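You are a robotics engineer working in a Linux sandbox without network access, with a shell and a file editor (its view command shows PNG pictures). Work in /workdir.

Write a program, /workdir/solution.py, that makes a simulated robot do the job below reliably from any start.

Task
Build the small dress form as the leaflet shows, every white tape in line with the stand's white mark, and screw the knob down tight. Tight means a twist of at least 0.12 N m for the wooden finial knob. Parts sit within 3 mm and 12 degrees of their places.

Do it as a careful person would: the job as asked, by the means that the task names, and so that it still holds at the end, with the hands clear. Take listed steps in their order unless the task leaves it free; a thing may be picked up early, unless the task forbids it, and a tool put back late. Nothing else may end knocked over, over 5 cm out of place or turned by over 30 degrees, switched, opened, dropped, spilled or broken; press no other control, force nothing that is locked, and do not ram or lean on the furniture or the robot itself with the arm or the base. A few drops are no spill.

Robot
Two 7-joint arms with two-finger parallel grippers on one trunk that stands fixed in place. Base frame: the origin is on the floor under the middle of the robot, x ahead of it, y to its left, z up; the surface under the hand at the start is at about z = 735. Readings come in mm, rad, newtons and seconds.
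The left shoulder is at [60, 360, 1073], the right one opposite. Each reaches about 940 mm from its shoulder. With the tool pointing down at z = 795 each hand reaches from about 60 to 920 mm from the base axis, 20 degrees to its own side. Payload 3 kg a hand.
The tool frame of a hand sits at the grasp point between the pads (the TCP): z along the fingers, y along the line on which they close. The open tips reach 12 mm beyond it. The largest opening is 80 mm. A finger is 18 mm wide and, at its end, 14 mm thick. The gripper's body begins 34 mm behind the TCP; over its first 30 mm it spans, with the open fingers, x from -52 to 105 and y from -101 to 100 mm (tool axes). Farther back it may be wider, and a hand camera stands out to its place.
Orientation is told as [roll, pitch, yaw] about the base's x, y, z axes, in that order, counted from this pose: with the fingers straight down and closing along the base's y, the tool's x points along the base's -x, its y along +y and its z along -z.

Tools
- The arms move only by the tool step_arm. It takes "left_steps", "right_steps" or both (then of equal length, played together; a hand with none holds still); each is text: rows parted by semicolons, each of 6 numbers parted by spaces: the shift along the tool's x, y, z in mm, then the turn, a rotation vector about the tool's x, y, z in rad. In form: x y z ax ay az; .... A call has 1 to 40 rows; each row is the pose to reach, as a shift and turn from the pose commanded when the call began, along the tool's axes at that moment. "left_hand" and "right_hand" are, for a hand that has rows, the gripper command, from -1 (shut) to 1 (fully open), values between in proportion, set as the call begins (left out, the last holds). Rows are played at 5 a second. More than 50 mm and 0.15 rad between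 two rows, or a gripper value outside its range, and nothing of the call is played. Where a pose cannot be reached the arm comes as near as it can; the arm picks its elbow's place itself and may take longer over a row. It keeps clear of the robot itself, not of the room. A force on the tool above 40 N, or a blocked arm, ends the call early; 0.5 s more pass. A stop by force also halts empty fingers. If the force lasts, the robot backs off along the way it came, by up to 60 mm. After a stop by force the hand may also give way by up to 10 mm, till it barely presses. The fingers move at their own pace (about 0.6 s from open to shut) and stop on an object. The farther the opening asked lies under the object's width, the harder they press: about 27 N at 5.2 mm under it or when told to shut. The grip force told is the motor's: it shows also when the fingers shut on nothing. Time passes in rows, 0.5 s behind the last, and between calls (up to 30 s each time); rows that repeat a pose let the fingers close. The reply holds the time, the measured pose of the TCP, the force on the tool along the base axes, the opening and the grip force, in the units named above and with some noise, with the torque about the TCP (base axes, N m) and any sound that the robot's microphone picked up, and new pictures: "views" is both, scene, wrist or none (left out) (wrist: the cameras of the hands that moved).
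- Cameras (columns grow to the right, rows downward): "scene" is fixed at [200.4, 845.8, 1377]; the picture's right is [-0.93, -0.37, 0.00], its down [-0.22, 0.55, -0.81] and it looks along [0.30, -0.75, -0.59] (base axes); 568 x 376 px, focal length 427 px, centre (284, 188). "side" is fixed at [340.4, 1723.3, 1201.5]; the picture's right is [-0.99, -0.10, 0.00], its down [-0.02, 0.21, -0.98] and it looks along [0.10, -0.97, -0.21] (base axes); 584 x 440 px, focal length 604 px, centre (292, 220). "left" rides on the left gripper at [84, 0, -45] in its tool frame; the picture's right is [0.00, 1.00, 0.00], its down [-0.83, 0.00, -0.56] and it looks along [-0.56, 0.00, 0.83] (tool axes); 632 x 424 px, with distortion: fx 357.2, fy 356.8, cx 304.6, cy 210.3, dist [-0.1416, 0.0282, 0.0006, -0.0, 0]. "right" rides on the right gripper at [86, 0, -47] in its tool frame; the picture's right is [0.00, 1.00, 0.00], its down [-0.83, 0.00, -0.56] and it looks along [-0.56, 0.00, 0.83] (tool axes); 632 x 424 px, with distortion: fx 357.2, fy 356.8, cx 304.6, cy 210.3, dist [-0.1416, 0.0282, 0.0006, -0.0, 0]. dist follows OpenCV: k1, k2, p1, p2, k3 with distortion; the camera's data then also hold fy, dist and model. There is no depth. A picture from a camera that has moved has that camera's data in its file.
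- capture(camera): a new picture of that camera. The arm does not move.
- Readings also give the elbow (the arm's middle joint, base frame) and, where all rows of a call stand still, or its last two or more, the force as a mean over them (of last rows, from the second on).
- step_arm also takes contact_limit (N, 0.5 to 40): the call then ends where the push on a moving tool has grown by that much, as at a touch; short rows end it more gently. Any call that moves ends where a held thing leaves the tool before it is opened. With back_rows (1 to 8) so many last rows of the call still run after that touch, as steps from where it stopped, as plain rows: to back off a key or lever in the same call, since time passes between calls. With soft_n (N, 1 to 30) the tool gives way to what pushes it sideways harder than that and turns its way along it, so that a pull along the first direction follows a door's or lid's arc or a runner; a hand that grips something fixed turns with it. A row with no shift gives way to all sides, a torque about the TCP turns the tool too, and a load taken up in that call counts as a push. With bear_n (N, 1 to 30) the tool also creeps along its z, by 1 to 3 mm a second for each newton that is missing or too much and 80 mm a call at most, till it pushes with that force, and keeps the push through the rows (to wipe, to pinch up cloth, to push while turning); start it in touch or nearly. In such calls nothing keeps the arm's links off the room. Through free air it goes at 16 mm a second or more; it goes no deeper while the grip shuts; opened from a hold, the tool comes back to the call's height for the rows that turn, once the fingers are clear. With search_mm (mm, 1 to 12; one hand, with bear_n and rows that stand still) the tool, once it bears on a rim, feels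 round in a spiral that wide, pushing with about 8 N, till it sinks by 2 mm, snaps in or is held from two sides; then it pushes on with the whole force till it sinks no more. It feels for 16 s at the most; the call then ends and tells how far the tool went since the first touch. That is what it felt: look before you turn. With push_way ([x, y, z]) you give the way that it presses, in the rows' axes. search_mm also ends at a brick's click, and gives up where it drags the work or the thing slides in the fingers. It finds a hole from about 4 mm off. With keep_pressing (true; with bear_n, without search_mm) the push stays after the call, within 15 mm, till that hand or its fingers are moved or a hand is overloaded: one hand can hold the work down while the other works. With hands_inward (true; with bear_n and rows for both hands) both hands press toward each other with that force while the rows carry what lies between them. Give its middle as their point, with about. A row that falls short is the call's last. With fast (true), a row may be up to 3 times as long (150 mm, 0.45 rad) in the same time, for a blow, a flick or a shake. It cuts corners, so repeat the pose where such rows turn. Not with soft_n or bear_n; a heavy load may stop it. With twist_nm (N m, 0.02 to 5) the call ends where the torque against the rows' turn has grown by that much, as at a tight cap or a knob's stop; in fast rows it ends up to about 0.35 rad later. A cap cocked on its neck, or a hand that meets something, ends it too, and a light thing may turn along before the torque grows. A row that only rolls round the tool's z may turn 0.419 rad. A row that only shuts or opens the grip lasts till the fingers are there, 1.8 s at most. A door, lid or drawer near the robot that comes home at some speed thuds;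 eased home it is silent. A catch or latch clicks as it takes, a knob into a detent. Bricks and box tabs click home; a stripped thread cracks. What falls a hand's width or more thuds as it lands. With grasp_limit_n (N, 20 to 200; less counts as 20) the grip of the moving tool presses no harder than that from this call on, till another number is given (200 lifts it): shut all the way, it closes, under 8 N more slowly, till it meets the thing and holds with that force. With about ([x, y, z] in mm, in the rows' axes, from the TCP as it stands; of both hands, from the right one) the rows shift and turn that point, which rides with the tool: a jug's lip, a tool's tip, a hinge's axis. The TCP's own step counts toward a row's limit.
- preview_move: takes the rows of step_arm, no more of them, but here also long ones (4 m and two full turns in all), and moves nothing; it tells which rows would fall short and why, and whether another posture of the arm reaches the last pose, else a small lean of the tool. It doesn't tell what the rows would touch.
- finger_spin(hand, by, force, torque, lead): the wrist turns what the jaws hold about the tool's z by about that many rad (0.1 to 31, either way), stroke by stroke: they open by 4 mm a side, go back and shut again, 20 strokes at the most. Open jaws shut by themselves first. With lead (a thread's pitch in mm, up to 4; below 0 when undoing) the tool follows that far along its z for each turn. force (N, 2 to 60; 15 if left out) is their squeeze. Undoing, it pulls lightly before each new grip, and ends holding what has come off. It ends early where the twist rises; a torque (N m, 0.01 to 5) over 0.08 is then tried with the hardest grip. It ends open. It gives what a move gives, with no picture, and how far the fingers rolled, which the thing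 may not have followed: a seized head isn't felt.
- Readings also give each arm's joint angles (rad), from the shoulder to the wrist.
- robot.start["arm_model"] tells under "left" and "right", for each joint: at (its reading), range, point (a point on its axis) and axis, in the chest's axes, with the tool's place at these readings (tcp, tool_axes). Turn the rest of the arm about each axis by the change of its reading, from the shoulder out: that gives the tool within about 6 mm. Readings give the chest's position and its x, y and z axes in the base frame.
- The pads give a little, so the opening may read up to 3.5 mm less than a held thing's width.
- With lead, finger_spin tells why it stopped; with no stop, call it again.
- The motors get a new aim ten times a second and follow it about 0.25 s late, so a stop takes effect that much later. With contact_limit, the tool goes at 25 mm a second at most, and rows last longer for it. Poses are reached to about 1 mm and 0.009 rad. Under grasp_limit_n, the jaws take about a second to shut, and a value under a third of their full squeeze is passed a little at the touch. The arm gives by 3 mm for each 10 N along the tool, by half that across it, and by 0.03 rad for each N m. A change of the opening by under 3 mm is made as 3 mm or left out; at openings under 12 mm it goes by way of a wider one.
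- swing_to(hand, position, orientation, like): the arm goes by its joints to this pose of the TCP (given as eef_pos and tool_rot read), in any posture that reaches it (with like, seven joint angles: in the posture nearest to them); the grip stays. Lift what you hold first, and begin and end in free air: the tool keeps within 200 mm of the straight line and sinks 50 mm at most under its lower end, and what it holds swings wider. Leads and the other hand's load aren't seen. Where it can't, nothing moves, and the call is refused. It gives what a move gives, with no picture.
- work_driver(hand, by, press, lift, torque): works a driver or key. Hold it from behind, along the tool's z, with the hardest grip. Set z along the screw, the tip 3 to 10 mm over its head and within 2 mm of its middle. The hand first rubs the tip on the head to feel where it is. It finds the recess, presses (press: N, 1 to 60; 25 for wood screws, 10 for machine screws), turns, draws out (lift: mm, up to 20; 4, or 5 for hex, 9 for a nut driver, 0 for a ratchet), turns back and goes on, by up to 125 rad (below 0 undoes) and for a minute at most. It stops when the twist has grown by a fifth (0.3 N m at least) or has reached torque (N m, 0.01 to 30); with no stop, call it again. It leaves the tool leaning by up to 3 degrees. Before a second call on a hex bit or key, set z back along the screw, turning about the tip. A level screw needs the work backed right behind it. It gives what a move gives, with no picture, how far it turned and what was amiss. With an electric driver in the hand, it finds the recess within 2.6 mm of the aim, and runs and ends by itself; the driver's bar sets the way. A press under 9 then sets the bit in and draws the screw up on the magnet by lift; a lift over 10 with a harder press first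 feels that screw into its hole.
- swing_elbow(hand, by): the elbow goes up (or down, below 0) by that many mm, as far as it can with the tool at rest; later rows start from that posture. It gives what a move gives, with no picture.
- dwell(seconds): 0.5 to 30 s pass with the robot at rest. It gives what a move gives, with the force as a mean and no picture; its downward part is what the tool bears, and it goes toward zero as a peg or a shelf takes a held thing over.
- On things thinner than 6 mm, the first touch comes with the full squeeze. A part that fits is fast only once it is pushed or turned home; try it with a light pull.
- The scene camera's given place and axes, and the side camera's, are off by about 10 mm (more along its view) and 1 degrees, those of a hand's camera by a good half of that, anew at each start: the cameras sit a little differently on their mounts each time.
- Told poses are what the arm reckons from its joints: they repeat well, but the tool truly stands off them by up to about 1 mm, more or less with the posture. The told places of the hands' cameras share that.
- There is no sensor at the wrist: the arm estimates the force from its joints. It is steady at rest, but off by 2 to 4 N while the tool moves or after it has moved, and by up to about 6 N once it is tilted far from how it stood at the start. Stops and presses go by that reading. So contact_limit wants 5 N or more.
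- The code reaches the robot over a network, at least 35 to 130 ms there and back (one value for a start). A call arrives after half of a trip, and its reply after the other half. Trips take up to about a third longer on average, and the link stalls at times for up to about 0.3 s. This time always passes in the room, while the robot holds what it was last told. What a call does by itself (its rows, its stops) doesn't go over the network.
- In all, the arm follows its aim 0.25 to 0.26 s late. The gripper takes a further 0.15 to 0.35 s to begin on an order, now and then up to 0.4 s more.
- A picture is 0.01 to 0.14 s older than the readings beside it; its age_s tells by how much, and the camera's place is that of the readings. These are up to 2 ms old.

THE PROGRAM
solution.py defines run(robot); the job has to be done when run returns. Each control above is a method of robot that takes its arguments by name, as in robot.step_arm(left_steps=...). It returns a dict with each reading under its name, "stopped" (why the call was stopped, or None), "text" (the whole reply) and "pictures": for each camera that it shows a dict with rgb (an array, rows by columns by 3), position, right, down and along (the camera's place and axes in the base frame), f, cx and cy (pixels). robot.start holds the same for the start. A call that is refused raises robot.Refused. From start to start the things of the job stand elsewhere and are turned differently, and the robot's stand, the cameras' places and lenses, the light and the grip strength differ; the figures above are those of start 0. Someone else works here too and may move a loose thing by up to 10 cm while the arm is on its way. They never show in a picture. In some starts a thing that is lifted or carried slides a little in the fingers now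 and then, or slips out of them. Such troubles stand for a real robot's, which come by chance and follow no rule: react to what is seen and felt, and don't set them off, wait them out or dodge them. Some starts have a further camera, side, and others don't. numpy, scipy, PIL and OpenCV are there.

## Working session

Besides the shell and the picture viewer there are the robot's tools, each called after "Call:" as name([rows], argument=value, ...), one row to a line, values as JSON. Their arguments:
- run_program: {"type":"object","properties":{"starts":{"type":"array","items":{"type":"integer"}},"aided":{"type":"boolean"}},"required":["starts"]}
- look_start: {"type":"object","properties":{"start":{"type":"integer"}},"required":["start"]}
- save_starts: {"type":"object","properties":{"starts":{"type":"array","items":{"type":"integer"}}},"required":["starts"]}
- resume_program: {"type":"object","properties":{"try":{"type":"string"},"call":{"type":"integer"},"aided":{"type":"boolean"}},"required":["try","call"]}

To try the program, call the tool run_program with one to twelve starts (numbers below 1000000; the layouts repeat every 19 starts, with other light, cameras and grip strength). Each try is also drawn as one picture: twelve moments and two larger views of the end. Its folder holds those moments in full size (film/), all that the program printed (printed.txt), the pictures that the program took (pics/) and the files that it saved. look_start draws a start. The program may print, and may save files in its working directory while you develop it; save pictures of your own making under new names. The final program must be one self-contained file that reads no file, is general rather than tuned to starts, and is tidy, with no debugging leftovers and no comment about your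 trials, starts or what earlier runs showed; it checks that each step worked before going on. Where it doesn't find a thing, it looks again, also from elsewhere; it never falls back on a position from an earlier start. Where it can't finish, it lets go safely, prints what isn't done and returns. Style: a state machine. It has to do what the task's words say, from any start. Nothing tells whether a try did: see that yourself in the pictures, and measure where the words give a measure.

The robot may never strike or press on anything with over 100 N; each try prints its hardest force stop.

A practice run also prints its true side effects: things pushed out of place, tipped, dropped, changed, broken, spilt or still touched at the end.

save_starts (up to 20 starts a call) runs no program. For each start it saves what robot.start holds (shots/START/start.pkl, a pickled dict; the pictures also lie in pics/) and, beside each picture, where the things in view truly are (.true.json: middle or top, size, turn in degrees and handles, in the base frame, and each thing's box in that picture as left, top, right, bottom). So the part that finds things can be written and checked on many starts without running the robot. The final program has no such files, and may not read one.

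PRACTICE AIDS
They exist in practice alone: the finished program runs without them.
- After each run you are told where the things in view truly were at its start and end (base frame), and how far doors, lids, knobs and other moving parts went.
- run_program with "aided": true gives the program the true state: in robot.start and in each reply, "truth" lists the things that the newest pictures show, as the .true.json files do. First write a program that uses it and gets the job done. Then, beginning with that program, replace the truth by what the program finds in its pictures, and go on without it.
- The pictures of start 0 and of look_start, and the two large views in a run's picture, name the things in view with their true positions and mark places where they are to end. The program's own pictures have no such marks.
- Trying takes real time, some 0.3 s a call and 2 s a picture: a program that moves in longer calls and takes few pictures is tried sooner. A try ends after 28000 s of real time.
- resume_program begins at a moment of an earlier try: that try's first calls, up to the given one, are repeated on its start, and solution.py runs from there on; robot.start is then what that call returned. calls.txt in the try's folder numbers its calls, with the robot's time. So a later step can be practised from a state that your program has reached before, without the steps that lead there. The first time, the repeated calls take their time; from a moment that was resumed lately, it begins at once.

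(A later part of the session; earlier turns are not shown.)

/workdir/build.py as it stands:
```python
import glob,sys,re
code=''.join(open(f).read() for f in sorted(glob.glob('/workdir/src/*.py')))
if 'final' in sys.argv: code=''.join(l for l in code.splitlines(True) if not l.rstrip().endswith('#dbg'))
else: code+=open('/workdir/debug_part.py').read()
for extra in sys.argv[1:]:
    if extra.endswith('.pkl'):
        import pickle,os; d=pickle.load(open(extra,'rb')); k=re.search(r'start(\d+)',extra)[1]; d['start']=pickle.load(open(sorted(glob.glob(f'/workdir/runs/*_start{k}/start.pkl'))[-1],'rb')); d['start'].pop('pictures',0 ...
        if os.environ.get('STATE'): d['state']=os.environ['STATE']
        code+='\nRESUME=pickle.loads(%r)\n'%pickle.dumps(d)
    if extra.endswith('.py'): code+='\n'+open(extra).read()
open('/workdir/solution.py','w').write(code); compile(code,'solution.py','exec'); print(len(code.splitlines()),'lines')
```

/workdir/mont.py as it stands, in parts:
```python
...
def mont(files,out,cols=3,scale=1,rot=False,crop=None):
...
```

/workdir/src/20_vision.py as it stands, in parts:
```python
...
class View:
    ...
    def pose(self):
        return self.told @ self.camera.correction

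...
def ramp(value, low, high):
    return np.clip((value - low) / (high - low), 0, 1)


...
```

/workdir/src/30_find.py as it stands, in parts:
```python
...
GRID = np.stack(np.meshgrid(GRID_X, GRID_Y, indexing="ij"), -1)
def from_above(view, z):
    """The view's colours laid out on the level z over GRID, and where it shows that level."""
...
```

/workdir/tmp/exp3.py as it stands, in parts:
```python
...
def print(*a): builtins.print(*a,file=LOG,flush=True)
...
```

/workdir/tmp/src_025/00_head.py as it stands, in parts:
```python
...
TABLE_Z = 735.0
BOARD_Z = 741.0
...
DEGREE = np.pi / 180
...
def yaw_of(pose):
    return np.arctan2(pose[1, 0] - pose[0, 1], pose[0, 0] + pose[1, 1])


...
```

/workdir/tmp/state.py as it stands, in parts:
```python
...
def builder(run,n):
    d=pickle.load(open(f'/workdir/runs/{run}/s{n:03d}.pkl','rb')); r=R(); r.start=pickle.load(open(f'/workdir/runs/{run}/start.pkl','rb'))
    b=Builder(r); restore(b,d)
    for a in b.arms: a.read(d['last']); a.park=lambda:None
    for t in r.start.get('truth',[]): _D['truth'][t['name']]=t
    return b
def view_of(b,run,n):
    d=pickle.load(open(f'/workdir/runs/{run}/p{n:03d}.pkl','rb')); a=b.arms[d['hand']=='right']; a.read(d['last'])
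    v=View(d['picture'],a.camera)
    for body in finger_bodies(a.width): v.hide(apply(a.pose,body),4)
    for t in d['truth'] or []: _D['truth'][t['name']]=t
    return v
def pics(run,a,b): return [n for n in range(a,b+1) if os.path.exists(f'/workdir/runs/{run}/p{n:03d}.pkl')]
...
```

Call:
run_program(starts=[1000,1001,1002,1003,1004,1005,1006,1007])

```text
start 1000: the program ran to its end; ended at 832 s after 424 calls; force stops 0; side effects: none; picture: runs/032_start1000/film.png
truly, at the start (base frame, mm): iron dress form stand middle [484.0, 86.0, 869.0], turned -178.0 degrees; turned column middle [468.0, -38.0, 761.0], turned 72.0 degrees; purple felt slice middle [511.0, -124.0, 751.0], turned -65.0 degrees; blue felt slice middle [458.0, 470.0, 751.0], turned 93.0 degrees; teal felt slice middle [373.0, -141.0, 751.0], turned 57.0 degrees; green felt slice middle [624.0, 14.0, 751.0], turned -49.0 degrees; yellow felt slice middle [347.0, -244.0, 751.0], turned -147.0 degrees; orange felt slice middle [421.0, 360.0, 751.0], turned -11.0 degrees; red felt slice middle [327.0, 112.0, 751.0], turned -9.0 degrees; pink felt slice middle [611.0, -243.0, 752.0], turned -83.0 degrees; cream felt neck middle [487.0, -303.0, 749.0], turned 166.0 degrees; brass neck cap middle [340.0, 212.0, 746.0], turned 167.0 degrees; wooden finial knob middle [458.0, 204.0, 756.0], turned -24.0 degrees; dress form leaflet middle [853.0, 202.0, 868.0], turned -74.0 degrees; dress form project board middle [477.0, 52.0, 738.0], turned -90.0 degrees
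truly, at the end (base frame, mm): iron dress form stand middle [484.0, 85.0, 869.0], turned 179.0 degrees; turned column middle [484.0, 85.0, 779.0], turned 56.0 degrees; purple felt slice middle [484.0, 84.0, 809.0], turned -180.0 degrees; blue felt slice middle [484.0, 84.0, 829.0], turned 180.0 degrees; teal felt slice middle [483.0, 84.0, 849.0], turned 180.0 degrees; green felt slice middle [484.0, 86.0, 869.0], turned 180.0 degrees; yellow felt slice middle [483.0, 89.0, 889.0], turned 180.0 degrees; orange felt slice middle [484.0, 90.0, 909.0], turned -179.0 degrees; red felt slice middle [484.0, 90.0, 929.0], turned -180.0 degrees; pink felt slice middle [484.0, 87.0, 950.0], turned -180.0 degrees; cream felt neck middle [484.0, 85.0, 969.0], turned 61.0 degrees; brass neck cap middle [484.0, 85.0, 982.0], turned -147.0 degrees; wooden finial knob middle [484.0, 85.0, 1003.0], turned -14.0 degrees
column: on the stand
purple slice: it isn't where it was
purple slice: on the stand
blue slice: on the stand
teal slice: on the stand
green slice: on the stand
yellow slice: on the stand
orange slice: on the stand
red slice: on the stand
pink slice: on the stand
neck: on the stand
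neck cap: on the stand
knob: on the stand
knob: tight
The dress form is built.

start 1001: the program crashed; ended at 221 s after 100 calls; force stops 0; side effects: df teal is still touched; picture: runs/032_start1001/film.png
truly, at the start (base frame, mm): iron dress form stand middle [504.0, -40.0, 869.0], turned -141.0 degrees; turned column middle [364.0, 126.0, 761.0], turned 77.0 degrees; purple felt slice middle [324.0, -349.0, 751.0], turned -54.0 degrees; blue felt slice middle [483.0, 357.0, 751.0], turned -149.0 degrees; teal felt slice middle [383.0, -250.0, 751.0], turned -173.0 degrees; green felt slice middle [607.0, 225.0, 751.0], turned 145.0 degrees; yellow felt slice middle [409.0, -483.0, 751.0], turned 138.0 degrees; orange felt slice middle [338.0, 349.0, 751.0], turned -122.0 degrees; red felt slice middle [325.0, 35.0, 751.0], turned 5.0 degrees; pink felt slice middle [650.0, -337.0, 752.0], turned 65.0 degrees; cream felt neck middle [500.0, -228.0, 749.0], turned -105.0 degrees; brass neck cap middle [570.0, 333.0, 746.0], turned 0.0 degrees; wooden finial knob middle [399.0, 193.0, 756.0], turned -128.0 degrees; dress form leaflet middle [793.0, 136.0, 868.0], turned -84.0 degrees; dress form project board middle [475.0, -60.0, 738.0], turned -90.0 degrees
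truly, at the end (base frame, mm): iron dress form stand middle [504.0, -40.0, 869.0], turned -141.0 degrees; turned column middle [364.0, 126.0, 761.0], turned 77.0 degrees; purple felt slice middle [324.0, -349.0, 751.0], turned -54.0 degrees; blue felt slice middle [483.0, 357.0, 751.0], turned -149.0 degrees; teal felt slice middle [450.0, 467.0, 1269.0], turned 91.0 degrees; green felt slice middle [607.0, 225.0, 751.0], turned 145.0 degrees; yellow felt slice middle [409.0, -483.0, 751.0], turned 138.0 degrees; orange felt slice middle [338.0, 349.0, 751.0], turned -122.0 degrees; red felt slice middle [325.0, 35.0, 751.0], turned 5.0 degrees; pink felt slice middle [650.0, -337.0, 752.0], turned 65.0 degrees; cream felt neck middle [500.0, -228.0, 749.0], turned -105.0 degrees; brass neck cap middle [570.0, 333.0, 746.0], turned 0.0 degrees; wooden finial knob middle [399.0, 193.0, 756.0], turned -128.0 degrees
teal slice: there is no room to set it down
Traceback (most recent call last):
  File "solution.py", line 1714, in run
    Builder(robot).run()
    ~~~~~~~~~~~~~~~~~~^^
  File "solution.py", line 1263, in run
    state = getattr(self, state.name.lower())()
  File "solution.py", line 1361, in take_stock
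    stand = find_bare_stand(self.views, self.search_area())
  File "solution.py", line 738, in find_bare_stand
    return stand and locate(shape, stand.pose, [view for view in views if in_sight(view, stand.middle)], 3)
                     ~~~~~~^^^^^^^^^^^^^^^^^^^^^^^^^^^^^^^^^^^^^^^^^^^^^^^^^^^^^^^^^^^^^^^^^^^^^^^^^^^^^^^^
  File "solution.py", line 597, in locate
    fit([(thing, view) for view in views], reach)
    ~~~^^^^^^^^^^^^^^^^^^^^^^^^^^^^^^^^^^^^^^^^^^
  File "solution.py", line 502, in fit
    levels = int(np.ceil(np.log(max(1.0, *(reach * scales / finest))) / np.log(1.6)))
                                ~~~^^^^^^^^^^^^^^^^^^^^^^^^^^^^^^^^^
TypeError: 'float' object is not iterable

start 1002: the program ran to its end; ended at 810 s after 415 calls; force stops 0; side effects: none; picture: runs/032_start1002/film.png
truly, at the start (base frame, mm): iron dress form stand middle [572.0, -145.0, 869.0], turned 93.0 degrees; turned column middle [360.0, 32.0, 761.0], turned -106.0 degrees; purple felt slice middle [426.0, -264.0, 751.0], turned 170.0 degrees; blue felt slice middle [629.0, 394.0, 751.0], turned 33.0 degrees; teal felt slice middle [419.0, -160.0, 751.0], turned 159.0 degrees; green felt slice middle [667.0, 45.0, 751.0], turned -166.0 degrees; yellow felt slice middle [634.0, -395.0, 751.0], turned 127.0 degrees; orange felt slice middle [499.0, -23.0, 751.0], turned -115.0 degrees; red felt slice middle [545.0, 256.0, 751.0], turned 130.0 degrees; pink felt slice middle [712.0, -168.0, 751.0], turned 127.0 degrees; cream felt neck middle [546.0, 85.0, 749.0], turned 18.0 degrees; brass neck cap middle [440.0, 213.0, 746.0], turned 6.0 degrees; wooden finial knob middle [391.0, 209.0, 756.0], turned 140.0 degrees; dress form project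 board middle [525.0, -10.0, 738.0], turned -90.0 degrees; dress form leaflet middle [844.0, 113.0, 868.0], turned -88.0 degrees
truly, at the end (base frame, mm): iron dress form stand middle [572.0, -144.0, 869.0], turned 90.0 degrees; turned column middle [571.0, -145.0, 779.0], turned 25.0 degrees; purple felt slice middle [570.0, -145.0, 809.0], turned 92.0 degrees; blue felt slice middle [570.0, -144.0, 829.0], turned 91.0 degrees; teal felt slice middle [571.0, -144.0, 849.0], turned 91.0 degrees; green felt slice middle [573.0, -145.0, 869.0], turned 90.0 degrees; yellow felt slice middle [576.0, -144.0, 889.0], turned 92.0 degrees; orange felt slice middle [577.0, -144.0, 909.0], turned 91.0 degrees; red felt slice middle [577.0, -144.0, 929.0], turned 91.0 degrees; pink felt slice middle [574.0, -144.0, 950.0], turned 90.0 degrees; cream felt neck middle [572.0, -144.0, 969.0], turned -127.0 degrees; brass neck cap middle [572.0, -144.0, 982.0], turned 132.0 degrees; wooden finial knob middle [572.0, -144.0, 1003.0], turned -119.0 degrees
green slice: it was set aside to be taken anew
pink slice: it was set aside to be taken anew
column: on the stand
purple slice: on the stand
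blue slice: on the stand
teal slice: on the stand
green slice: on the stand
yellow slice: on the stand
orange slice: on the stand
red slice: on the stand
pink slice: on the stand
neck: on the stand
neck cap: on the stand
knob: on the stand
knob: tight
The dress form is built.

start 1003: the program ran to its end; ended at 752 s after 408 calls; force stops 0; side effects: none; picture: runs/032_start1003/film.png
truly, at the start (base frame, mm): iron dress form stand middle [469.0, -36.0, 869.0], turned -75.0 degrees; turned column middle [427.0, 174.0, 761.0], turned 119.0 degrees; purple felt slice middle [494.0, -236.0, 751.0], turned 66.0 degrees; blue felt slice middle [510.0, 401.0, 751.0], turned -93.0 degrees; teal felt slice middle [397.0, -272.0, 751.0], turned -84.0 degrees; green felt slice middle [644.0, -42.0, 751.0], turned 177.0 degrees; yellow felt slice middle [409.0, -449.0, 751.0], turned -22.0 degrees; orange felt slice middle [348.0, 145.0, 751.0], turned 3.0 degrees; red felt slice middle [337.0, 311.0, 751.0], turned 2.0 degrees; pink felt slice middle [593.0, -299.0, 752.0], turned 109.0 degrees; cream felt neck middle [523.0, -452.0, 749.0], turned -87.0 degrees; brass neck cap middle [508.0, 129.0, 746.0], turned 83.0 degrees; wooden finial knob middle [318.0, -92.0, 756.0], turned -1.0 degrees; dress form project board middle [482.0, -22.0, 738.0], turned -89.0 degrees; dress form leaflet middle [837.0, 187.0, 868.0], turned -85.0 degrees
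truly, at the end (base frame, mm): iron dress form stand middle [469.0, -36.0, 869.0], turned -79.0 degrees; turned column middle [469.0, -36.0, 779.0], turned -122.0 degrees; purple felt slice middle [471.0, -36.0, 809.0], turned -79.0 degrees; blue felt slice middle [470.0, -36.0, 829.0], turned -79.0 degrees; teal felt slice middle [470.0, -37.0, 849.0], turned -79.0 degrees; green felt slice middle [469.0, -37.0, 869.0], turned -78.0 degrees; yellow felt slice middle [466.0, -37.0, 889.0], turned -78.0 degrees; orange felt slice middle [464.0, -37.0, 909.0], turned -78.0 degrees; red felt slice middle [464.0, -38.0, 929.0], turned -78.0 degrees; pink felt slice middle [468.0, -37.0, 950.0], turned -78.0 degrees; cream felt neck middle [469.0, -37.0, 968.0], turned -129.0 degrees; brass neck cap middle [469.0, -36.0, 982.0], turned 143.0 degrees; wooden finial knob middle [469.0, -36.0, 1003.0], turned 13.0 degrees
column: on the stand
purple slice: on the stand
blue slice: on the stand
teal slice: on the stand
green slice: on the stand
yellow slice: on the stand
orange slice: on the stand
red slice: on the stand
pink slice: on the stand
neck: on the stand
neck cap: on the stand
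knob: on the stand
knob: tight
The dress form is built.

start 1004: the program ran to its end; ended at 890 s after 474 calls; force stops 0; side effects: none; picture: runs/032_start1004/film.png
truly, at the start (base frame, mm): iron dress form stand middle [524.0, -34.0, 869.0], turned 171.0 degrees; turned column middle [327.0, -192.0, 761.0], turned 156.0 degrees; purple felt slice middle [435.0, -245.0, 751.0], turned -119.0 degrees; blue felt slice middle [573.0, 409.0, 751.0], turned -35.0 degrees; teal felt slice middle [343.0, -71.0, 751.0], turned 124.0 degrees; green felt slice middle [529.0, 71.0, 751.0], turned -10.0 degrees; yellow felt slice middle [343.0, -454.0, 750.0], turned 43.0 degrees; orange felt slice middle [416.0, 177.0, 751.0], turned -159.0 degrees; red felt slice middle [406.0, 406.0, 751.0], turned 36.0 degrees; pink felt slice middle [633.0, -343.0, 752.0], turned -28.0 degrees; cream felt neck middle [467.0, -379.0, 749.0], turned -72.0 degrees; brass neck cap middle [504.0, 145.0, 746.0], turned 14.0 degrees; wooden finial knob middle [308.0, -332.0, 756.0], turned -155.0 degrees; dress form project board middle [475.0, -10.0, 738.0], turned -90.0 degrees
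truly, at the end (base frame, mm): iron dress form stand middle [525.0, -34.0, 869.0], turned 167.0 degrees; turned column middle [525.0, -35.0, 779.0], turned 86.0 degrees; purple felt slice middle [525.0, -36.0, 809.0], turned 166.0 degrees; blue felt slice middle [525.0, -36.0, 829.0], turned 167.0 degrees; teal felt slice middle [525.0, -36.0, 849.0], turned 169.0 degrees; green felt slice middle [525.0, -34.0, 869.0], turned 169.0 degrees; yellow felt slice middle [526.0, -31.0, 889.0], turned 169.0 degrees; orange felt slice middle [526.0, -30.0, 909.0], turned 168.0 degrees; red felt slice middle [526.0, -30.0, 929.0], turned 169.0 degrees; pink felt slice middle [525.0, -33.0, 950.0], turned 169.0 degrees; cream felt neck middle [525.0, -34.0, 969.0], turned -62.0 degrees; brass neck cap middle [525.0, -35.0, 982.0], turned -97.0 degrees; wooden finial knob middle [525.0, -34.0, 1003.0], turned -55.0 degrees
green slice: it was set aside to be taken anew
yellow slice: it was set aside to be taken anew
column: on the stand
purple slice: on the stand
blue slice: on the stand
teal slice: it isn't where it was
teal slice: it was set aside to be taken anew
teal slice: on the stand
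green slice: on the stand
yellow slice: on the stand
orange slice: on the stand
red slice: on the stand
pink slice: on the stand
neck: on the stand
neck cap: on the stand
knob: on the stand
knob: tight
The dress form is built.

start 1005: the program ran to its end; ended at 831 s after 442 calls; force stops 0; side effects: none; picture: runs/032_start1005/film.png
truly, at the start (base frame, mm): iron dress form stand middle [401.0, 207.0, 869.0], turned -178.0 degrees; turned column middle [494.0, 334.0, 761.0], turned 80.0 degrees; purple felt slice middle [531.0, -347.0, 751.0], turned -141.0 degrees; blue felt slice middle [662.0, 352.0, 751.0], turned 168.0 degrees; teal felt slice middle [372.0, -170.0, 751.0], turned -123.0 degrees; green felt slice middle [682.0, 169.0, 751.0], turned -108.0 degrees; yellow felt slice middle [393.0, -314.0, 751.0], turned -167.0 degrees; orange felt slice middle [533.0, 77.0, 751.0], turned 14.0 degrees; red felt slice middle [409.0, 366.0, 751.0], turned 155.0 degrees; pink felt slice middle [702.0, -372.0, 752.0], turned 18.0 degrees; cream felt neck middle [416.0, -3.0, 749.0], turned -91.0 degrees; brass neck cap middle [347.0, -20.0, 746.0], turned -58.0 degrees; wooden finial knob middle [381.0, -78.0, 756.0], turned -88.0 degrees; dress form leaflet middle [868.0, 94.0, 868.0], turned -98.0 degrees; dress form project board middle [529.0, -31.0, 738.0], turned -90.0 degrees
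truly, at the end (base frame, mm): iron dress form stand middle [401.0, 208.0, 869.0], turned -180.0 degrees; turned column middle [401.0, 207.0, 779.0], turned 168.0 degrees; purple felt slice middle [401.0, 206.0, 809.0], turned -179.0 degrees; blue felt slice middle [401.0, 206.0, 829.0], turned 180.0 degrees; teal felt slice middle [401.0, 207.0, 849.0], turned -178.0 degrees; green felt slice middle [401.0, 208.0, 869.0], turned -179.0 degrees; yellow felt slice middle [401.0, 211.0, 889.0], turned -179.0 degrees; orange felt slice middle [401.0, 213.0, 909.0], turned -178.0 degrees; red felt slice middle [401.0, 213.0, 929.0], turned -180.0 degrees; pink felt slice middle [401.0, 209.0, 950.0], turned -179.0 degrees; cream felt neck middle [401.0, 208.0, 969.0], turned -60.0 degrees; brass neck cap middle [401.0, 208.0, 982.0], turned -157.0 degrees; wooden finial knob middle [401.0, 208.0, 1003.0], turned 6.0 degrees
green slice: it was set aside to be taken anew
column: on the stand
purple slice: on the stand
blue slice: on the stand
teal slice: on the stand
green slice: on the stand
yellow slice: on the stand
orange slice: on the stand
red slice: it isn't where it was
red slice: it was set aside to be taken anew
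red slice: on the stand
pink slice: on the stand
neck: on the stand
neck cap: on the stand
knob: on the stand
knob: tight
The dress form is built.

start 1006: the program ran to its end; ended at 768 s after 415 calls; force stops 0; side effects: none; picture: runs/032_start1006/film.png
truly, at the start (base frame, mm): iron dress form stand middle [570.0, -60.0, 869.0], turned -90.0 degrees; turned column middle [478.0, 37.0, 761.0], turned 21.0 degrees; purple felt slice middle [436.0, -291.0, 751.0], turned -173.0 degrees; blue felt slice middle [505.0, 332.0, 751.0], turned -79.0 degrees; teal felt slice middle [452.0, -72.0, 751.0], turned 146.0 degrees; green felt slice middle [657.0, 277.0, 751.0], turned -10.0 degrees; yellow felt slice middle [476.0, -519.0, 749.0], turned 119.0 degrees; orange felt slice middle [551.0, 204.0, 751.0], turned -59.0 degrees; red felt slice middle [370.0, 261.0, 751.0], turned 51.0 degrees; pink felt slice middle [628.0, -375.0, 752.0], turned -157.0 degrees; cream felt neck middle [581.0, -506.0, 747.0], turned -23.0 degrees; brass neck cap middle [550.0, 28.0, 746.0], turned -76.0 degrees; wooden finial knob middle [369.0, -50.0, 756.0], turned 71.0 degrees; dress form leaflet middle [864.0, 89.0, 868.0], turned -83.0 degrees; dress form project board middle [525.0, -60.0, 738.0], turned -90.0 degrees
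truly, at the end (base frame, mm): iron dress form stand middle [570.0, -59.0, 869.0], turned -92.0 degrees; turned column middle [570.0, -59.0, 779.0], turned -56.0 degrees; purple felt slice middle [572.0, -59.0, 809.0], turned -92.0 degrees; blue felt slice middle [572.0, -59.0, 829.0], turned -92.0 degrees; teal felt slice middle [571.0, -59.0, 849.0], turned -92.0 degrees; green felt slice middle [569.0, -59.0, 869.0], turned -92.0 degrees; yellow felt slice middle [567.0, -59.0, 889.0], turned -91.0 degrees; orange felt slice middle [565.0, -59.0, 909.0], turned -92.0 degrees; red felt slice middle [565.0, -59.0, 929.0], turned -92.0 degrees; pink felt slice middle [569.0, -59.0, 950.0], turned -91.0 degrees; cream felt neck middle [570.0, -59.0, 969.0], turned -22.0 degrees; brass neck cap middle [570.0, -59.0, 982.0], turned -160.0 degrees; wooden finial knob middle [570.0, -59.0, 1003.0], turned -7.0 degrees
neck cap: it was set aside to be taken anew
column: on the stand
purple slice: on the stand
blue slice: on the stand
teal slice: on the stand
green slice: on the stand
yellow slice: on the stand
orange slice: on the stand
red slice: on the stand
pink slice: on the stand
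neck: on the stand
neck cap: on the stand
knob: on the stand
knob: tight
The dress form is built.

start 1007: the program ran to its end; ended at 732 s after 409 calls; force stops 0; side effects: none; picture: runs/032_start1007/film.png
truly, at the start (base frame, mm): iron dress form stand middle [506.0, 8.0, 869.0], turned 112.0 degrees; turned column middle [304.0, 66.0, 761.0], turned 7.0 degrees; purple felt slice middle [539.0, -356.0, 751.0], turned 49.0 degrees; blue felt slice middle [514.0, 455.0, 751.0], turned 132.0 degrees; teal felt slice middle [352.0, -81.0, 751.0], turned -143.0 degrees; green felt slice middle [566.0, 321.0, 751.0], turned 99.0 degrees; yellow felt slice middle [349.0, -325.0, 751.0], turned 66.0 degrees; orange felt slice middle [487.0, 231.0, 751.0], turned 9.0 degrees; red felt slice middle [361.0, 323.0, 751.0], turned -137.0 degrees; pink felt slice middle [626.0, -179.0, 752.0], turned -137.0 degrees; cream felt neck middle [504.0, 118.0, 749.0], turned -4.0 degrees; brass neck cap middle [487.0, 162.0, 746.0], turned -101.0 degrees; wooden finial knob middle [449.0, -110.0, 756.0], turned -5.0 degrees; dress form leaflet middle [870.0, 186.0, 868.0], turned -105.0 degrees; dress form project board middle [482.0, 45.0, 738.0], turned -89.0 degrees
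truly, at the end (base frame, mm): iron dress form stand middle [505.0, 8.0, 869.0], turned 109.0 degrees; turned column middle [505.0, 8.0, 779.0], turned 73.0 degrees; purple felt slice middle [503.0, 8.0, 809.0], turned 109.0 degrees; blue felt slice middle [503.0, 7.0, 829.0], turned 109.0 degrees; teal felt slice middle [504.0, 8.0, 849.0], turned 110.0 degrees; green felt slice middle [506.0, 8.0, 869.0], turned 109.0 degrees; yellow felt slice middle [508.0, 10.0, 889.0], turned 111.0 degrees; orange felt slice middle [510.0, 10.0, 909.0], turned 110.0 degrees; red felt slice middle [509.0, 10.0, 929.0], turned 110.0 degrees; pink felt slice middle [506.0, 9.0, 950.0], turned 110.0 degrees; cream felt neck middle [505.0, 8.0, 969.0], turned 4.0 degrees; brass neck cap middle [505.0, 8.0, 982.0], turned -132.0 degrees; wooden finial knob middle [505.0, 8.0, 1003.0], turned -106.0 degrees
column: on the stand
purple slice: it isn't where it was
purple slice: on the stand
blue slice: on the stand
teal slice: on the stand
green slice: on the stand
yellow slice: on the stand
orange slice: on the stand
red slice: on the stand
pink slice: on the stand
neck: on the stand
neck cap: on the stand
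knob: on the stand
knob: tight
The dress form is built.
```

View /workdir/runs/032_start1001/film.png

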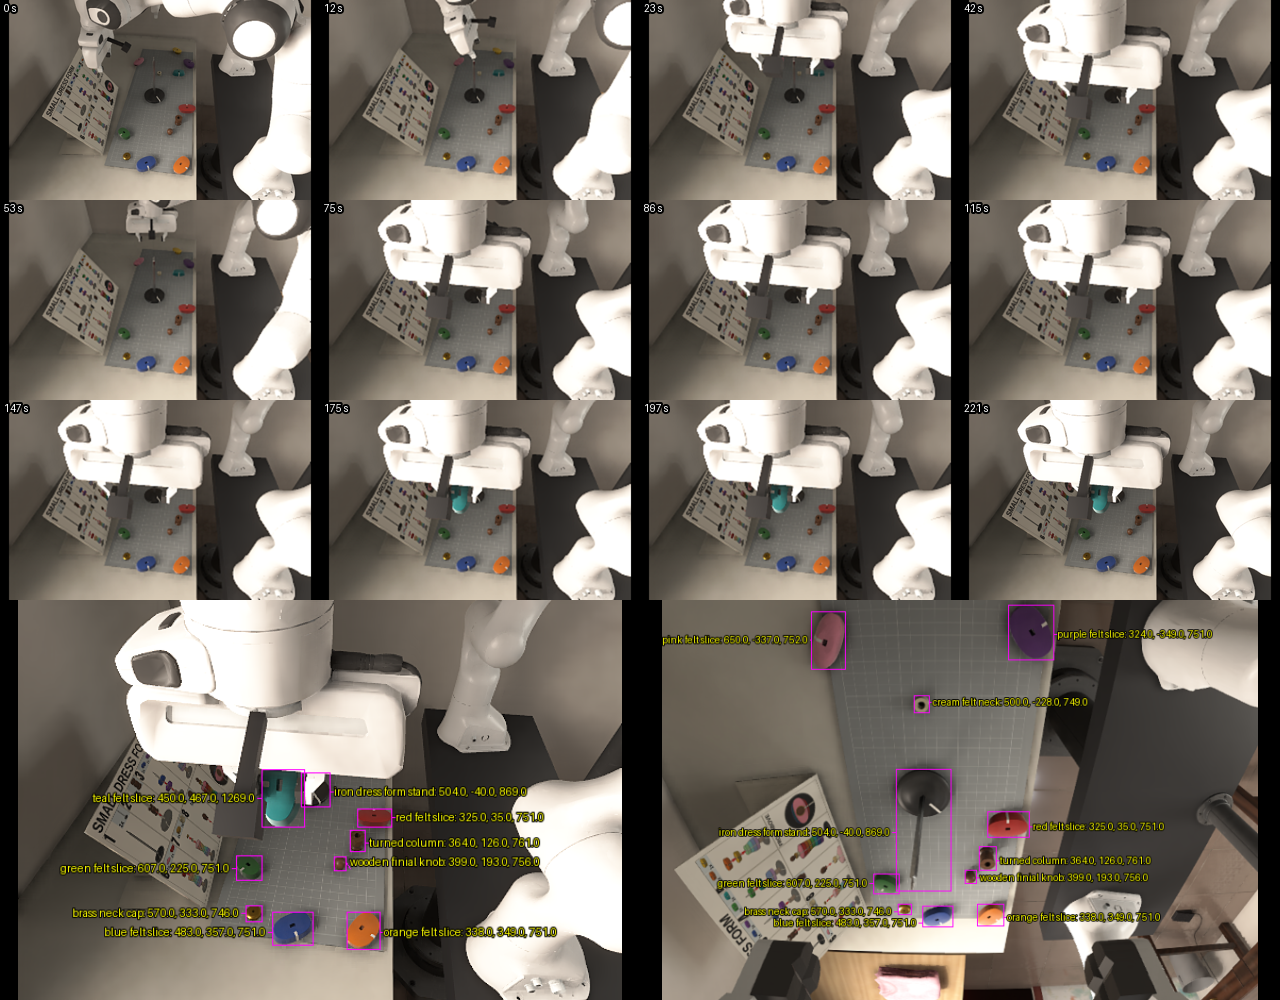

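```bash
cd /workdir && cat runs/032_start1001/calls.txt | cut -c1-170 | sed -n 40,110p; ls runs/032_start1001/pics | grep png
```

```text
40 76.8 s capture
41 78.0 s step_arm
42 80.9 s swing_to
43 82.1 s step_arm
44 82.2 s capture
45 83.4 s step_arm
46 86.3 s swing_to
47 87.5 s step_arm
48 87.6 s capture
49 88.8 s step_arm
50 91.5 s swing_to
51 115.3 s swing_to
52 118.0 s swing_to
53 118.1 s capture
54 120.1 s swing_to
55 120.2 s capture
56 122.1 s swing_to
57 122.2 s capture
58 123.8 s swing_to
59 123.9 s capture
60 126.9 s swing_to
61 127.7 s swing_to
62 146.9 s swing_to
63 154.0 s swing_to
64 156.2 s step_arm
65 156.3 s capture
66 157.4 s step_arm
67 159.8 s step_arm
68 159.9 s capture
69 162.9 s step_arm
70 165.8 s step_arm
71 168.2 s step_arm
72 169.4 s step_arm
73 175.1 s swing_to
74 179.1 s swing_to
75 179.2 s capture
76 181.6 s swing_to
77 181.7 s capture
78 183.4 s swing_to
79 183.5 s capture
80 185.6 s swing_to
81 185.7 s capture
82 189.2 s swing_to
83 192.6 s swing_to
84 192.7 s capture
85 195.2 s swing_to
86 195.2 s capture
87 196.9 s swing_to
88 197.0 s capture
89 199.1 s swing_to
90 199.2 s capture
91 202.2 s swing_to
92 211.4 s swing_to
93 211.5 s capture
94 213.7 s swing_to
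95 213.8 s capture
96 215.7 s swing_to
97 215.8 s capture
98 217.6 s swing_to
99 217.7 s capture
100 220.5 s swing_to
000_left.png
000_right.png
000_scene.png
000_side.png
008_left.png
010_left.png
012_left.png
015_left.png
019_right.png
022_right.png
024_right.png
027_right.png
035_left.png
040_left.png
045_left.png
051_right.png
056_right.png
061_right.png
068_left.png
070_left.png
073_left.png
075_left.png
083_left.png
086_left.png
095_left.png
097_left.png
099_left.png
102_left.png
105_right.png
107_right.png
110_right.png
112_right.png
116_left.png
118_left.png
120_left.png
122_left.png
```

```bash
cd /workdir && python build.py
```

```text
1808 lines
```

Call:
run_program(starts=[1001], aided=true)

```text
start 1001: the program crashed; ended at 217 s after 100 calls; force stops 0; side effects: df teal is still touched; picture: runs/033_start1001/film.png
truly, at the start (base frame, mm): iron dress form stand middle [504.0, -40.0, 869.0], turned -141.0 degrees; turned column middle [364.0, 126.0, 761.0], turned 77.0 degrees; purple felt slice middle [324.0, -349.0, 751.0], turned -54.0 degrees; blue felt slice middle [483.0, 357.0, 751.0], turned -149.0 degrees; teal felt slice middle [383.0, -250.0, 751.0], turned -173.0 degrees; green felt slice middle [607.0, 225.0, 751.0], turned 145.0 degrees; yellow felt slice middle [409.0, -483.0, 751.0], turned 138.0 degrees; orange felt slice middle [338.0, 349.0, 751.0], turned -122.0 degrees; red felt slice middle [325.0, 35.0, 751.0], turned 5.0 degrees; pink felt slice middle [650.0, -337.0, 752.0], turned 65.0 degrees; cream felt neck middle [500.0, -228.0, 749.0], turned -105.0 degrees; brass neck cap middle [570.0, 333.0, 746.0], turned 0.0 degrees; wooden finial knob middle [399.0, 193.0, 756.0], turned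 -128.0 degrees; dress form leaflet middle [793.0, 136.0, 868.0], turned -84.0 degrees; dress form project board middle [475.0, -60.0, 738.0], turned -90.0 degrees
truly, at the end (base frame, mm): iron dress form stand middle [504.0, -40.0, 869.0], turned -141.0 degrees; turned column middle [364.0, 126.0, 761.0], turned 77.0 degrees; purple felt slice middle [324.0, -349.0, 751.0], turned -54.0 degrees; blue felt slice middle [483.0, 357.0, 751.0], turned -149.0 degrees; teal felt slice middle [450.0, 474.0, 1274.0], turned 91.0 degrees; green felt slice middle [607.0, 225.0, 751.0], turned 145.0 degrees; yellow felt slice middle [409.0, -483.0, 751.0], turned 138.0 degrees; orange felt slice middle [338.0, 349.0, 751.0], turned -122.0 degrees; red felt slice middle [325.0, 35.0, 751.0], turned 5.0 degrees; pink felt slice middle [650.0, -337.0, 752.0], turned 65.0 degrees; cream felt neck middle [500.0, -228.0, 749.0], turned -105.0 degrees; brass neck cap middle [570.0, 333.0, 746.0], turned 0.0 degrees; wooden finial knob middle [399.0, 193.0, 756.0], turned -128.0 degrees
teal slice: there is no room to set it down
Traceback (most recent call last):
  File "solution.py", line 1807, in run
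    else: b.run()
          ~~~~~^^
  File "solution.py", line 1266, in run
    state = getattr(self, state.name.lower())()
  File "solution.py", line 1365, in take_stock
    stand = find_bare_stand(self.views, self.search_area())
  File "solution.py", line 738, in find_bare_stand
    return stand and locate(shape, stand.pose, [view for view in views if in_sight(view, stand.middle)], 3)
                     ~~~~~~^^^^^^^^^^^^^^^^^^^^^^^^^^^^^^^^^^^^^^^^^^^^^^^^^^^^^^^^^^^^^^^^^^^^^^^^^^^^^^^^
  File "solution.py", line 597, in locate
    fit([(thing, view) for view in views], reach)
    ~~~^^^^^^^^^^^^^^^^^^^^^^^^^^^^^^^^^^^^^^^^^^
  File "solution.py", line 502, in fit
    levels = int(np.ceil(np.log(max(1.0, *(reach * scales / finest))) / np.log(1.6)))
                                ~~~^^^^^^^^^^^^^^^^^^^^^^^^^^^^^^^^^
TypeError: 'float' object is not iterable
```

```bash
cd /workdir && cut -c1-220 runs/033_start1001/log.txt | grep -v ' swing '; cat mont.py; cat replay.py | head -60; cat tmp/t_stock.py
```

```text
  0    0    0 LOOK_ROUND
 22   37   19 CALIBRATE
 37   61   38 left [3.1 1.8 -12.5 -23.0 4.6 -14.1]
 50   87   56 right [-0.9 -6.6 3.8 13.6 7.5 2.8]
 50   87   57 TAKE_STOCK
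 50   87   59 stand stand [503.9 -39.3 750.3] yaw -141 tilt 0 s0.82 ERR [-0.1 0.7] 0.3 T0
 50   87   59 seat column [-0.1 -0.0 -1.3 0.1 -0.2 0.0] merit 0.01 k050_column.jpg
 50   87   70   knob [399.0 192.7 756.5] yaw -0 tilt 0 s0.97 ERR [-0.0 -0.3 0.5]  T0
 50   87   70   pink slice [650.6 -337.1 752.0] yaw 65 tilt 0 s0.96 ERR [0.6 -0.1 -0.0] 0.0 T0
 50   87   70   green slice [607.2 225.3 751.0] yaw 145 tilt 0 s0.95 ERR [0.2 0.3 -0.0] -0.1 T0
 50   87   70   blue slice [482.4 356.5 751.0] yaw -149 tilt 0 s0.98 ERR [-0.6 -0.5 -0.0] 0.1 T0
 50   87   70   teal slice [383.2 -250.5 751.0] yaw -173 tilt 0 s0.97 ERR [0.2 -0.5 -0.0] -0.1 T0
 50   87   70   purple slice [324.2 -348.4 751.0] yaw -55 tilt 0 s0.97 ERR [0.2 0.6 -0.0] -0.6 T0
 50   87   70   neck cap [570.0 333.2 746.6] yaw -0 tilt 0 s0.93 ERR [-0.0 0.2 0.6]  T0
 50   87   70   column [364.2 125.7 761.0] yaw 0 tilt 0 s0.95 ERR [0.2 -0.3 -0.0]  T0
 50   87   70   orange slice [337.5 347.9 751.0] yaw -122 tilt 0 s0.92 ERR [-0.5 -1.1 -0.0] -0.2 T0
 50   87   70   neck [500.0 -227.3 749.1] yaw -0 tilt 0 s0.90 ERR [-0.0 0.7 0.1]  T0
 50   87   70   red slice [325.2 36.3 751.0] yaw 5 tilt 0 s0.98 ERR [0.2 1.3 -0.0] 0.3 T0
 50   87   71 LOOK_ROUND
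 61  122   87 TAKE_STOCK
 61  122   90 stand stand [504.0 -40.0 749.9] yaw -140 tilt 0 s0.92 ERR [0.0 -0.0] 0.7 T0
 61  122   90 seat column [0.0 -0.0 2.0 0.0 0.0 -0.0] merit 0.01 k061_column.jpg
 61  122  105   knob [398.9 192.8 756.4] yaw -0 tilt 0 s0.98 ERR [-0.1 -0.2 0.4]  T0
 61  122  105   pink slice [650.6 -337.1 752.0] yaw 65 tilt 0 s0.96 ERR [0.6 -0.1 -0.0] 0.0 T0
 61  122  105   green slice [607.2 225.4 751.0] yaw 145 tilt 0 s0.95 ERR [0.2 0.4 -0.0] 0.4 T0
 61  122  105   blue slice [482.4 356.5 751.0] yaw -148 tilt 0 s0.96 ERR [-0.6 -0.5 0.0] 0.7 T0
 61  122  105   teal slice [383.2 -250.5 751.0] yaw -173 tilt 0 s0.97 ERR [0.2 -0.5 -0.0] -0.1 T0
 61  122  105   purple slice [324.2 -348.4 751.0] yaw -55 tilt 0 s0.97 ERR [0.2 0.6 -0.0] -0.6 T0
 61  122  105   column [364.1 125.8 761.0] yaw -0 tilt 0 s0.95 ERR [0.1 -0.2 -0.0]  T0
 61  122  105   neck cap [569.9 333.1 746.7] yaw 0 tilt 0 s0.93 ERR [-0.1 0.1 0.7]  T0
 61  122  105   orange slice [337.5 348.1 750.9] yaw -123 tilt 0 s0.93 ERR [-0.5 -0.9 -0.1] -0.5 T0
 61  122  105   neck [500.0 -227.3 749.1] yaw -0 tilt 0 s0.90 ERR [-0.0 0.7 0.1]  T0
 61  122  105   red slice [325.4 34.9 751.0] yaw 5 tilt 0 s0.96 ERR [0.4 -0.1 -0.0] 0.5 T0
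 61  122  105   yellow slice [409.5 -483.2 751.0] yaw 138 tilt 0 s0.92 ERR [0.5 -0.2 -0.0] 0.3 T0
 62  142  113 PLAN_NEXT
 62  142  116 plan left teal slice False 60.80 [383.2 -250.5 754.5 -0.0 40.0 6.9]
 62  142  116 APPROACH
 65  151  122 seen teal slice [383.2 -249.9 751.0] yaw -175 tilt 0 s0.79 ERR [0.2 0.1 0.0] -1.8 T0 merit 0.79 k065_tealslice.jpg
 67  154  124 GRASP
 68  154  125 between 0.76 [0.3 -0.2 0.1 -0.0 0.7 -0.3] k068_tealslice.jpg
 69  158  127 width 36.10 [-5.6 -1.6 2.1]
 70  160  129 SET_ASIDE
 70  160  129 RECOVER
 72  164  131 LOOK_ROUND
 91  198  167 TAKE_STOCK
 91  198  169 stand stand [504.2 -39.4 750.3] yaw -141 tilt 0 s0.83 ERR [0.2 0.6] 0.3 T0
 91  198  174   knob [398.8 192.7 756.5] yaw 0 tilt 0 s1.00 ERR [-0.2 -0.3 0.5]  T0
 91  198  174   blue slice [482.2 356.5 751.0] yaw -149 tilt 0 s0.98 ERR [-0.8 -0.5 -0.0] 0.2 T0
 91  198  174   pink slice [650.7 -336.1 752.0] yaw 65 tilt 0 s0.98 ERR [0.7 0.9 0.0] -0.3 T0
 91  198  174   green slice [607.2 225.3 751.0] yaw 145 tilt 0 s0.93 ERR [0.2 0.3 -0.0] -0.0 T0
 91  198  174   neck cap [569.7 333.2 746.5] yaw 0 tilt 0 s0.93 ERR [-0.3 0.2 0.5]  T0
 91  198  174   purple slice [324.6 -348.3 751.0] yaw -55 tilt 0 s0.97 ERR [0.6 0.7 -0.0] -0.8 T0
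 91  198  174   orange slice [337.2 347.9 751.0] yaw -122 tilt 0 s0.91 ERR [-0.8 -1.1 -0.0] -0.3 T0
 91  198  174   neck [500.4 -227.5 749.0] yaw -0 tilt 0 s0.85 ERR [0.4 0.5 0.0]  T0
 91  198  174   column [363.9 125.7 761.0] yaw -0 tilt 0 s0.92 ERR [-0.1 -0.3 -0.0]  T0
 91  198  174   red slice [325.0 34.7 751.0] yaw 5 tilt 0 s0.93 ERR [0.0 -0.3 -0.0] 0.1 T0
 91  198  174 LOOK_ROUND
100  216  197 TAKE_STOCK
100  216  198 end
import sys,cv2,numpy as np
def mont(files,out,cols=3,scale=1,rot=False,crop=None):
    ims=[]
    for f in files:
        im=cv2.imread(f) if isinstance(f,str) else f
        if crop: im=im[crop[1]:crop[3],crop[0]:crop[2]]
        if rot: im=im[::-1,::-1]
        im=cv2.resize(im,None,fx=scale,fy=scale,interpolation=cv2.INTER_CUBIC if scale>1 else cv2.INTER_AREA)
        ims.append(im)
    H=max(i.shape[0] for i in ims);W=max(i.shape[1] for i in ims)
    rows=(len(ims)+cols-1)//cols
    M=np.zeros((rows*H,cols*W,3),np.uint8)
    for k,i in enumerate(ims): M[k//cols*H:k//cols*H+i.shape[0],k%cols*W:k%cols*W+i.shape[1]]=i
    cv2.imwrite(out,M)
import sys,re; sys.path.insert(0,'/workdir')
from dev import *
G=src('00','10','20','30','40','50','60'); globals().update(G)
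SH={s.name.replace(' ',''):s for s in ORDER}
def load(run,n):
    d=pickle.load(open(f'/workdir/runs/{run}/p{n:03d}.pkl','rb')); h=d['hand']; cam=Camera(); cam.correction,cam.balance=d['cams'][h=='right']; cam.calibrated=True
    v=View(d['picture'],cam); L=d['last']; r,p,y=L[h+'_tool_rot']; tool=tool_pose(L[h+'_eef_pos'],y,p,r); w=L[h+'_width']
    for b in finger_bodies(w): v.hide(apply(tool,b),4)
    return v,tool,w,d['truth']
def true_pose(T,sh):
    t=truth_of(T,sh.name); P=upright(t['centre'],np.radians(t['yaw'])); return shifted(P,-P[:3,:3]@sh.middle),t
def events(run):
    for l in open(f'/workdir/runs/{run}/log.txt'):
        m=re.match(r' *(\d+) +\d+ +\d+ (between|held|seen|seat|stand) .*k\d+_(\w+).jpg',l)
        if m: yield int(m[1]),m[2],m[3]
import state
from state import *
import time
for run in sys.argv[1:]:
    L=[l for l in open(f'/workdir/runs/{run}/log.txt') if 'TAKE_STOCK' in l]; n=int(L[0].split()[0])
    b=builder(run,n); b.views=[view_of(b,run,k) for k in pics(run,0,n)]; b.round=1; out=[]
    def note(*a):
        if a[0] in (' ','stand'):
            s=a[1]; e=np.array(s.split('ERR [')[1].split(']')[0].split(),float); tl=float(s.split('tilt ')[1].split()[0]); T=float(s.split(' T')[-1]); y=s.split('ERR [')[1].split(']')[1].split('T')[0].strip()
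            if norm(e)>3 or abs(tl-T)>3 or (y and abs(float(y))>3): out.append(s)
    state.note=note
    t=time.time(); st=b.take_stock(); print(run,st,len(b.loose),'%.0fs'%(time.time()-t),*out,sep='\n   ' if out else ' ')
```

```bash
cd /workdir/tmp && cat state.py; cat ../dev.py | head -40; export OMP_NUM_THREADS=1 OPENBLAS_NUM_THREADS=1; cat > t_1001.py <<'EOF'
from state import *
run='033_start1001'
b=builder(run,62)
print('board',b.board[:3,3],yaw_of(b.board)/DEGREE)
f=b.leaflet[b.leaflet[:,2]==TABLE_Z]; print(np.round(f[:,:2]).tolist())
print([a.rest_y for a in b.arms],[np.round(a.pose[:3,3]) for a in b.arms])
EOF
timeout 500 python t_1001.py
```

```text
import sys; sys.path.insert(0,'/workdir')
import os; os.chdir('/workdir')
from dev import *
import tempfile
code=''.join(open(f).read() for f in sorted(glob.glob('/workdir/src/*.py')))+open('/workdir/debug_part.py').read()
os.makedirs('/workdir/tmp/scratch',exist_ok=True); os.chdir('/workdir/tmp/scratch')
exec(compile(code,'src','exec'),globals())
def note(*a): print(*map(_f,a))
class R: Refused=KeyError
def builder(run,n):
    d=pickle.load(open(f'/workdir/runs/{run}/s{n:03d}.pkl','rb')); r=R(); r.start=pickle.load(open(f'/workdir/runs/{run}/start.pkl','rb'))
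    b=Builder(r); restore(b,d)
    for a in b.arms: a.read(d['last']); a.park=lambda:None
    for t in r.start.get('truth',[]): _D['truth'][t['name']]=t
    return b
def view_of(b,run,n):
    d=pickle.load(open(f'/workdir/runs/{run}/p{n:03d}.pkl','rb')); a=b.arms[d['hand']=='right']; a.read(d['last'])
    v=View(d['picture'],a.camera)
    for body in finger_bodies(a.width): v.hide(apply(a.pose,body),4)
    for t in d['truth'] or []: _D['truth'][t['name']]=t
    return v
def pics(run,a,b): return [n for n in range(a,b+1) if os.path.exists(f'/workdir/runs/{run}/p{n:03d}.pkl')]
def why(b,sh,direct):
    th=b.loose[sh]
    for arm in b.arms:
        around=b.surroundings(arm,[sh])
        for grip,op,cost in grips(sh,direct):
            pose,rise=clear_of_table(th,grip,op,around); room=around.hand_room(pose,op); w='room %.0f rise %.0f'%(room,rise)
            if room>0 and rise<7:
                w='ok'; chain=arm.chain
                for joints,p in chain.journey(arm.joints,arm.pose,[pose]):
                    links,tool=chain.links(joints); h=around.hand_room(tool,op); l=around.link_room(links); sl=np.abs(joints[:,None]-chain.limits).min(1)
                    if h<0 or l<0 or sl.min()<.06 or joints[3]<.51 or (p is not None and norm(offset(tool,p)/REACHED)>1):
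                        w='hand %.0f link %.0f slack j%d %.2f miss %s at %s'%(h,l,sl.argmin()+1,sl.min(),p is not None and norm(offset(tool,p)/REACHED).round(1),tool[:3,3].round()); break
            print(arm.hand,Rotation.from_matrix(pose[:3,:3]@TOOL_DOWN).as_euler('xyz',True).round(),op.round(),w)
import pickle,glob,sys
def src(*names):
    g={}
    code=''.join(open(f).read() for f in sorted(glob.glob('/workdir/src/*.py')) if not names or f.split('/')[-1][:2] in names)
    exec(compile(code,'src','exec'),g); return g
import cv2,numpy as np
from mont import mont
def overlay(view,matches,centre,r,size=460,flip=True):
    s=size/2/r; M=np.array([[s,0,size/2-centre[0]*s],[0,s,size/2-centre[1]*s]])
    im=cv2.warpAffine(view.rgb,M,(size,size),flags=cv2.INTER_CUBIC)[...,::-1].copy()
    for m in matches:
        if m is None or m.view is not view: continue
        P=view.project(m.thing.place(m.points))
        for p,q,w in zip(P,m.pixels,m.weights):
            a=tuple(np.round((M@np.r_[p,1])*16).astype(int)); b=tuple(np.round((M@np.r_[q,1])*16).astype(int))
            cv2.circle(im,a,24,(0,255,0) if w>0.5 else (0,255,255) if w>0.1 else (0,0,255),-1,cv2.LINE_AA,4)
            if w>0.1: cv2.line(im,a,b,(255,0,255),1,cv2.LINE_AA,4)
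    return im[::-1,::-1].copy() if flip else im
TN={'column':'turned column','neck':'cream felt neck','neck cap':'brass neck cap','knob':'wooden finial knob','stand':'iron dress form stand'}
def truth_of(T,name):
    n=TN.get(name,name.replace(' slice',' felt slice')); r=[t for t in T if t['name']==n]; return r[0] if r else None
def all_truth(k):
    import json
    T={}
    for f in glob.glob(f'/workdir/shots/{k}/pics/*.true.json'):
        d=json.load(open(f)); d=d if isinstance(d,list) else [v for v in d.values() if isinstance(v,list)][0]
        for t in d: T[t['name']]=t
    return list(T.values())
board [470. 125. 741.] 1.0
[[915.0, -132.0], [820.0, -120.0], [748.0, -108.0], [712.0, -95.0], [705.0, -82.0], [702.0, -70.0], [702.0, -58.0], [700.0, -45.0], [698.0, -32.0], [698.0, -20.0], [695.0, -8.0], [692.0, 5.0], [692.0, 18.0], [690.0, 30.0], [688.0, 42.0], [685.0, 55.0], [685.0, 68.0], [682.0, 80.0], [680.0, 92.0], [680.0, 105.0], [678.0, 118.0], [675.0, 130.0], [675.0, 142.0], [672.0, 155.0], [670.0, 168.0], [668.0, 180.0], [668.0, 192.0], [665.0, 205.0], [662.0, 218.0], [662.0, 230.0], [660.0, 242.0], [658.0, 255.0], [658.0, 268.0], [658.0, 280.0], [658.0, 292.0], [660.0, 305.0], [660.0, 318.0], [662.0, 330.0], [665.0, 342.0], [680.0, 355.0], [695.0, 368.0], [710.0, 380.0], [725.0, 392.0], [740.0, 405.0], [755.0, 418.0], [770.0, 430.0], [785.0, 442.0], [800.0, 455.0], [815.0, 468.0], [830.0, 480.0], [845.0, 492.0]]
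[480, np.float64(-325.0)] [array([ 450.,  480., 1280.]), array([ 450., -325., 1280.])]
```

```bash
cd /workdir/tmp && export OMP_NUM_THREADS=1 OPENBLAS_NUM_THREADS=1; cat > t_1001b.py <<'EOF'
from state import *
run='033_start1001'
b=builder(run,50); views=[view_of(b,run,k) for k in pics(run,0,50)]
print([a.camera.balance for a in b.arms])
ims=[]
grey, count = np.zeros((2, *GRID.shape[:2]), np.float32); tot=np.zeros((*GRID.shape[:2],3))
for view in views:
    rgb, seen = from_above(view, BOARD_Z)
    rgb = cv2.blur(rgb, (3, 3)) + 1
    grey += seen * ramp(np.abs(np.log(rgb[..., 0] / rgb[..., 2]) - 0.01), 0.11, 0.04) * (rgb[..., 1] > 40)
    count += seen; tot+=rgb*seen[...,None]
grey/=np.maximum(count,1); tot/=np.maximum(count,1)[...,None]
w=np.log((tot[...,0]+1)/(tot[...,2]+1))
ims=[np.clip(tot[::-1,::-1,::-1]*1.5,0,255).astype(np.uint8),cv2.cvtColor((grey[::-1,::-1]*255).astype(np.uint8),8),cv2.applyColorMap(np.clip(w[::-1,::-1]*600+100,0,255).astype(np.uint8),2)]
mont(ims,'/workdir/tmp/o.png',cols=1,scale=1.3)
mont([v.rgb[...,::-1] for v in views[:8]],'/workdir/tmp/o2.png',cols=4,scale=.6,rot=True)
EOF
timeout 500 python t_1001b.py
```

```text
[array([0.98275864, 1.        , 1.0724638 ], dtype=float32), array([1.04     , 1.       , 1.0275229], dtype=float32)]
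```

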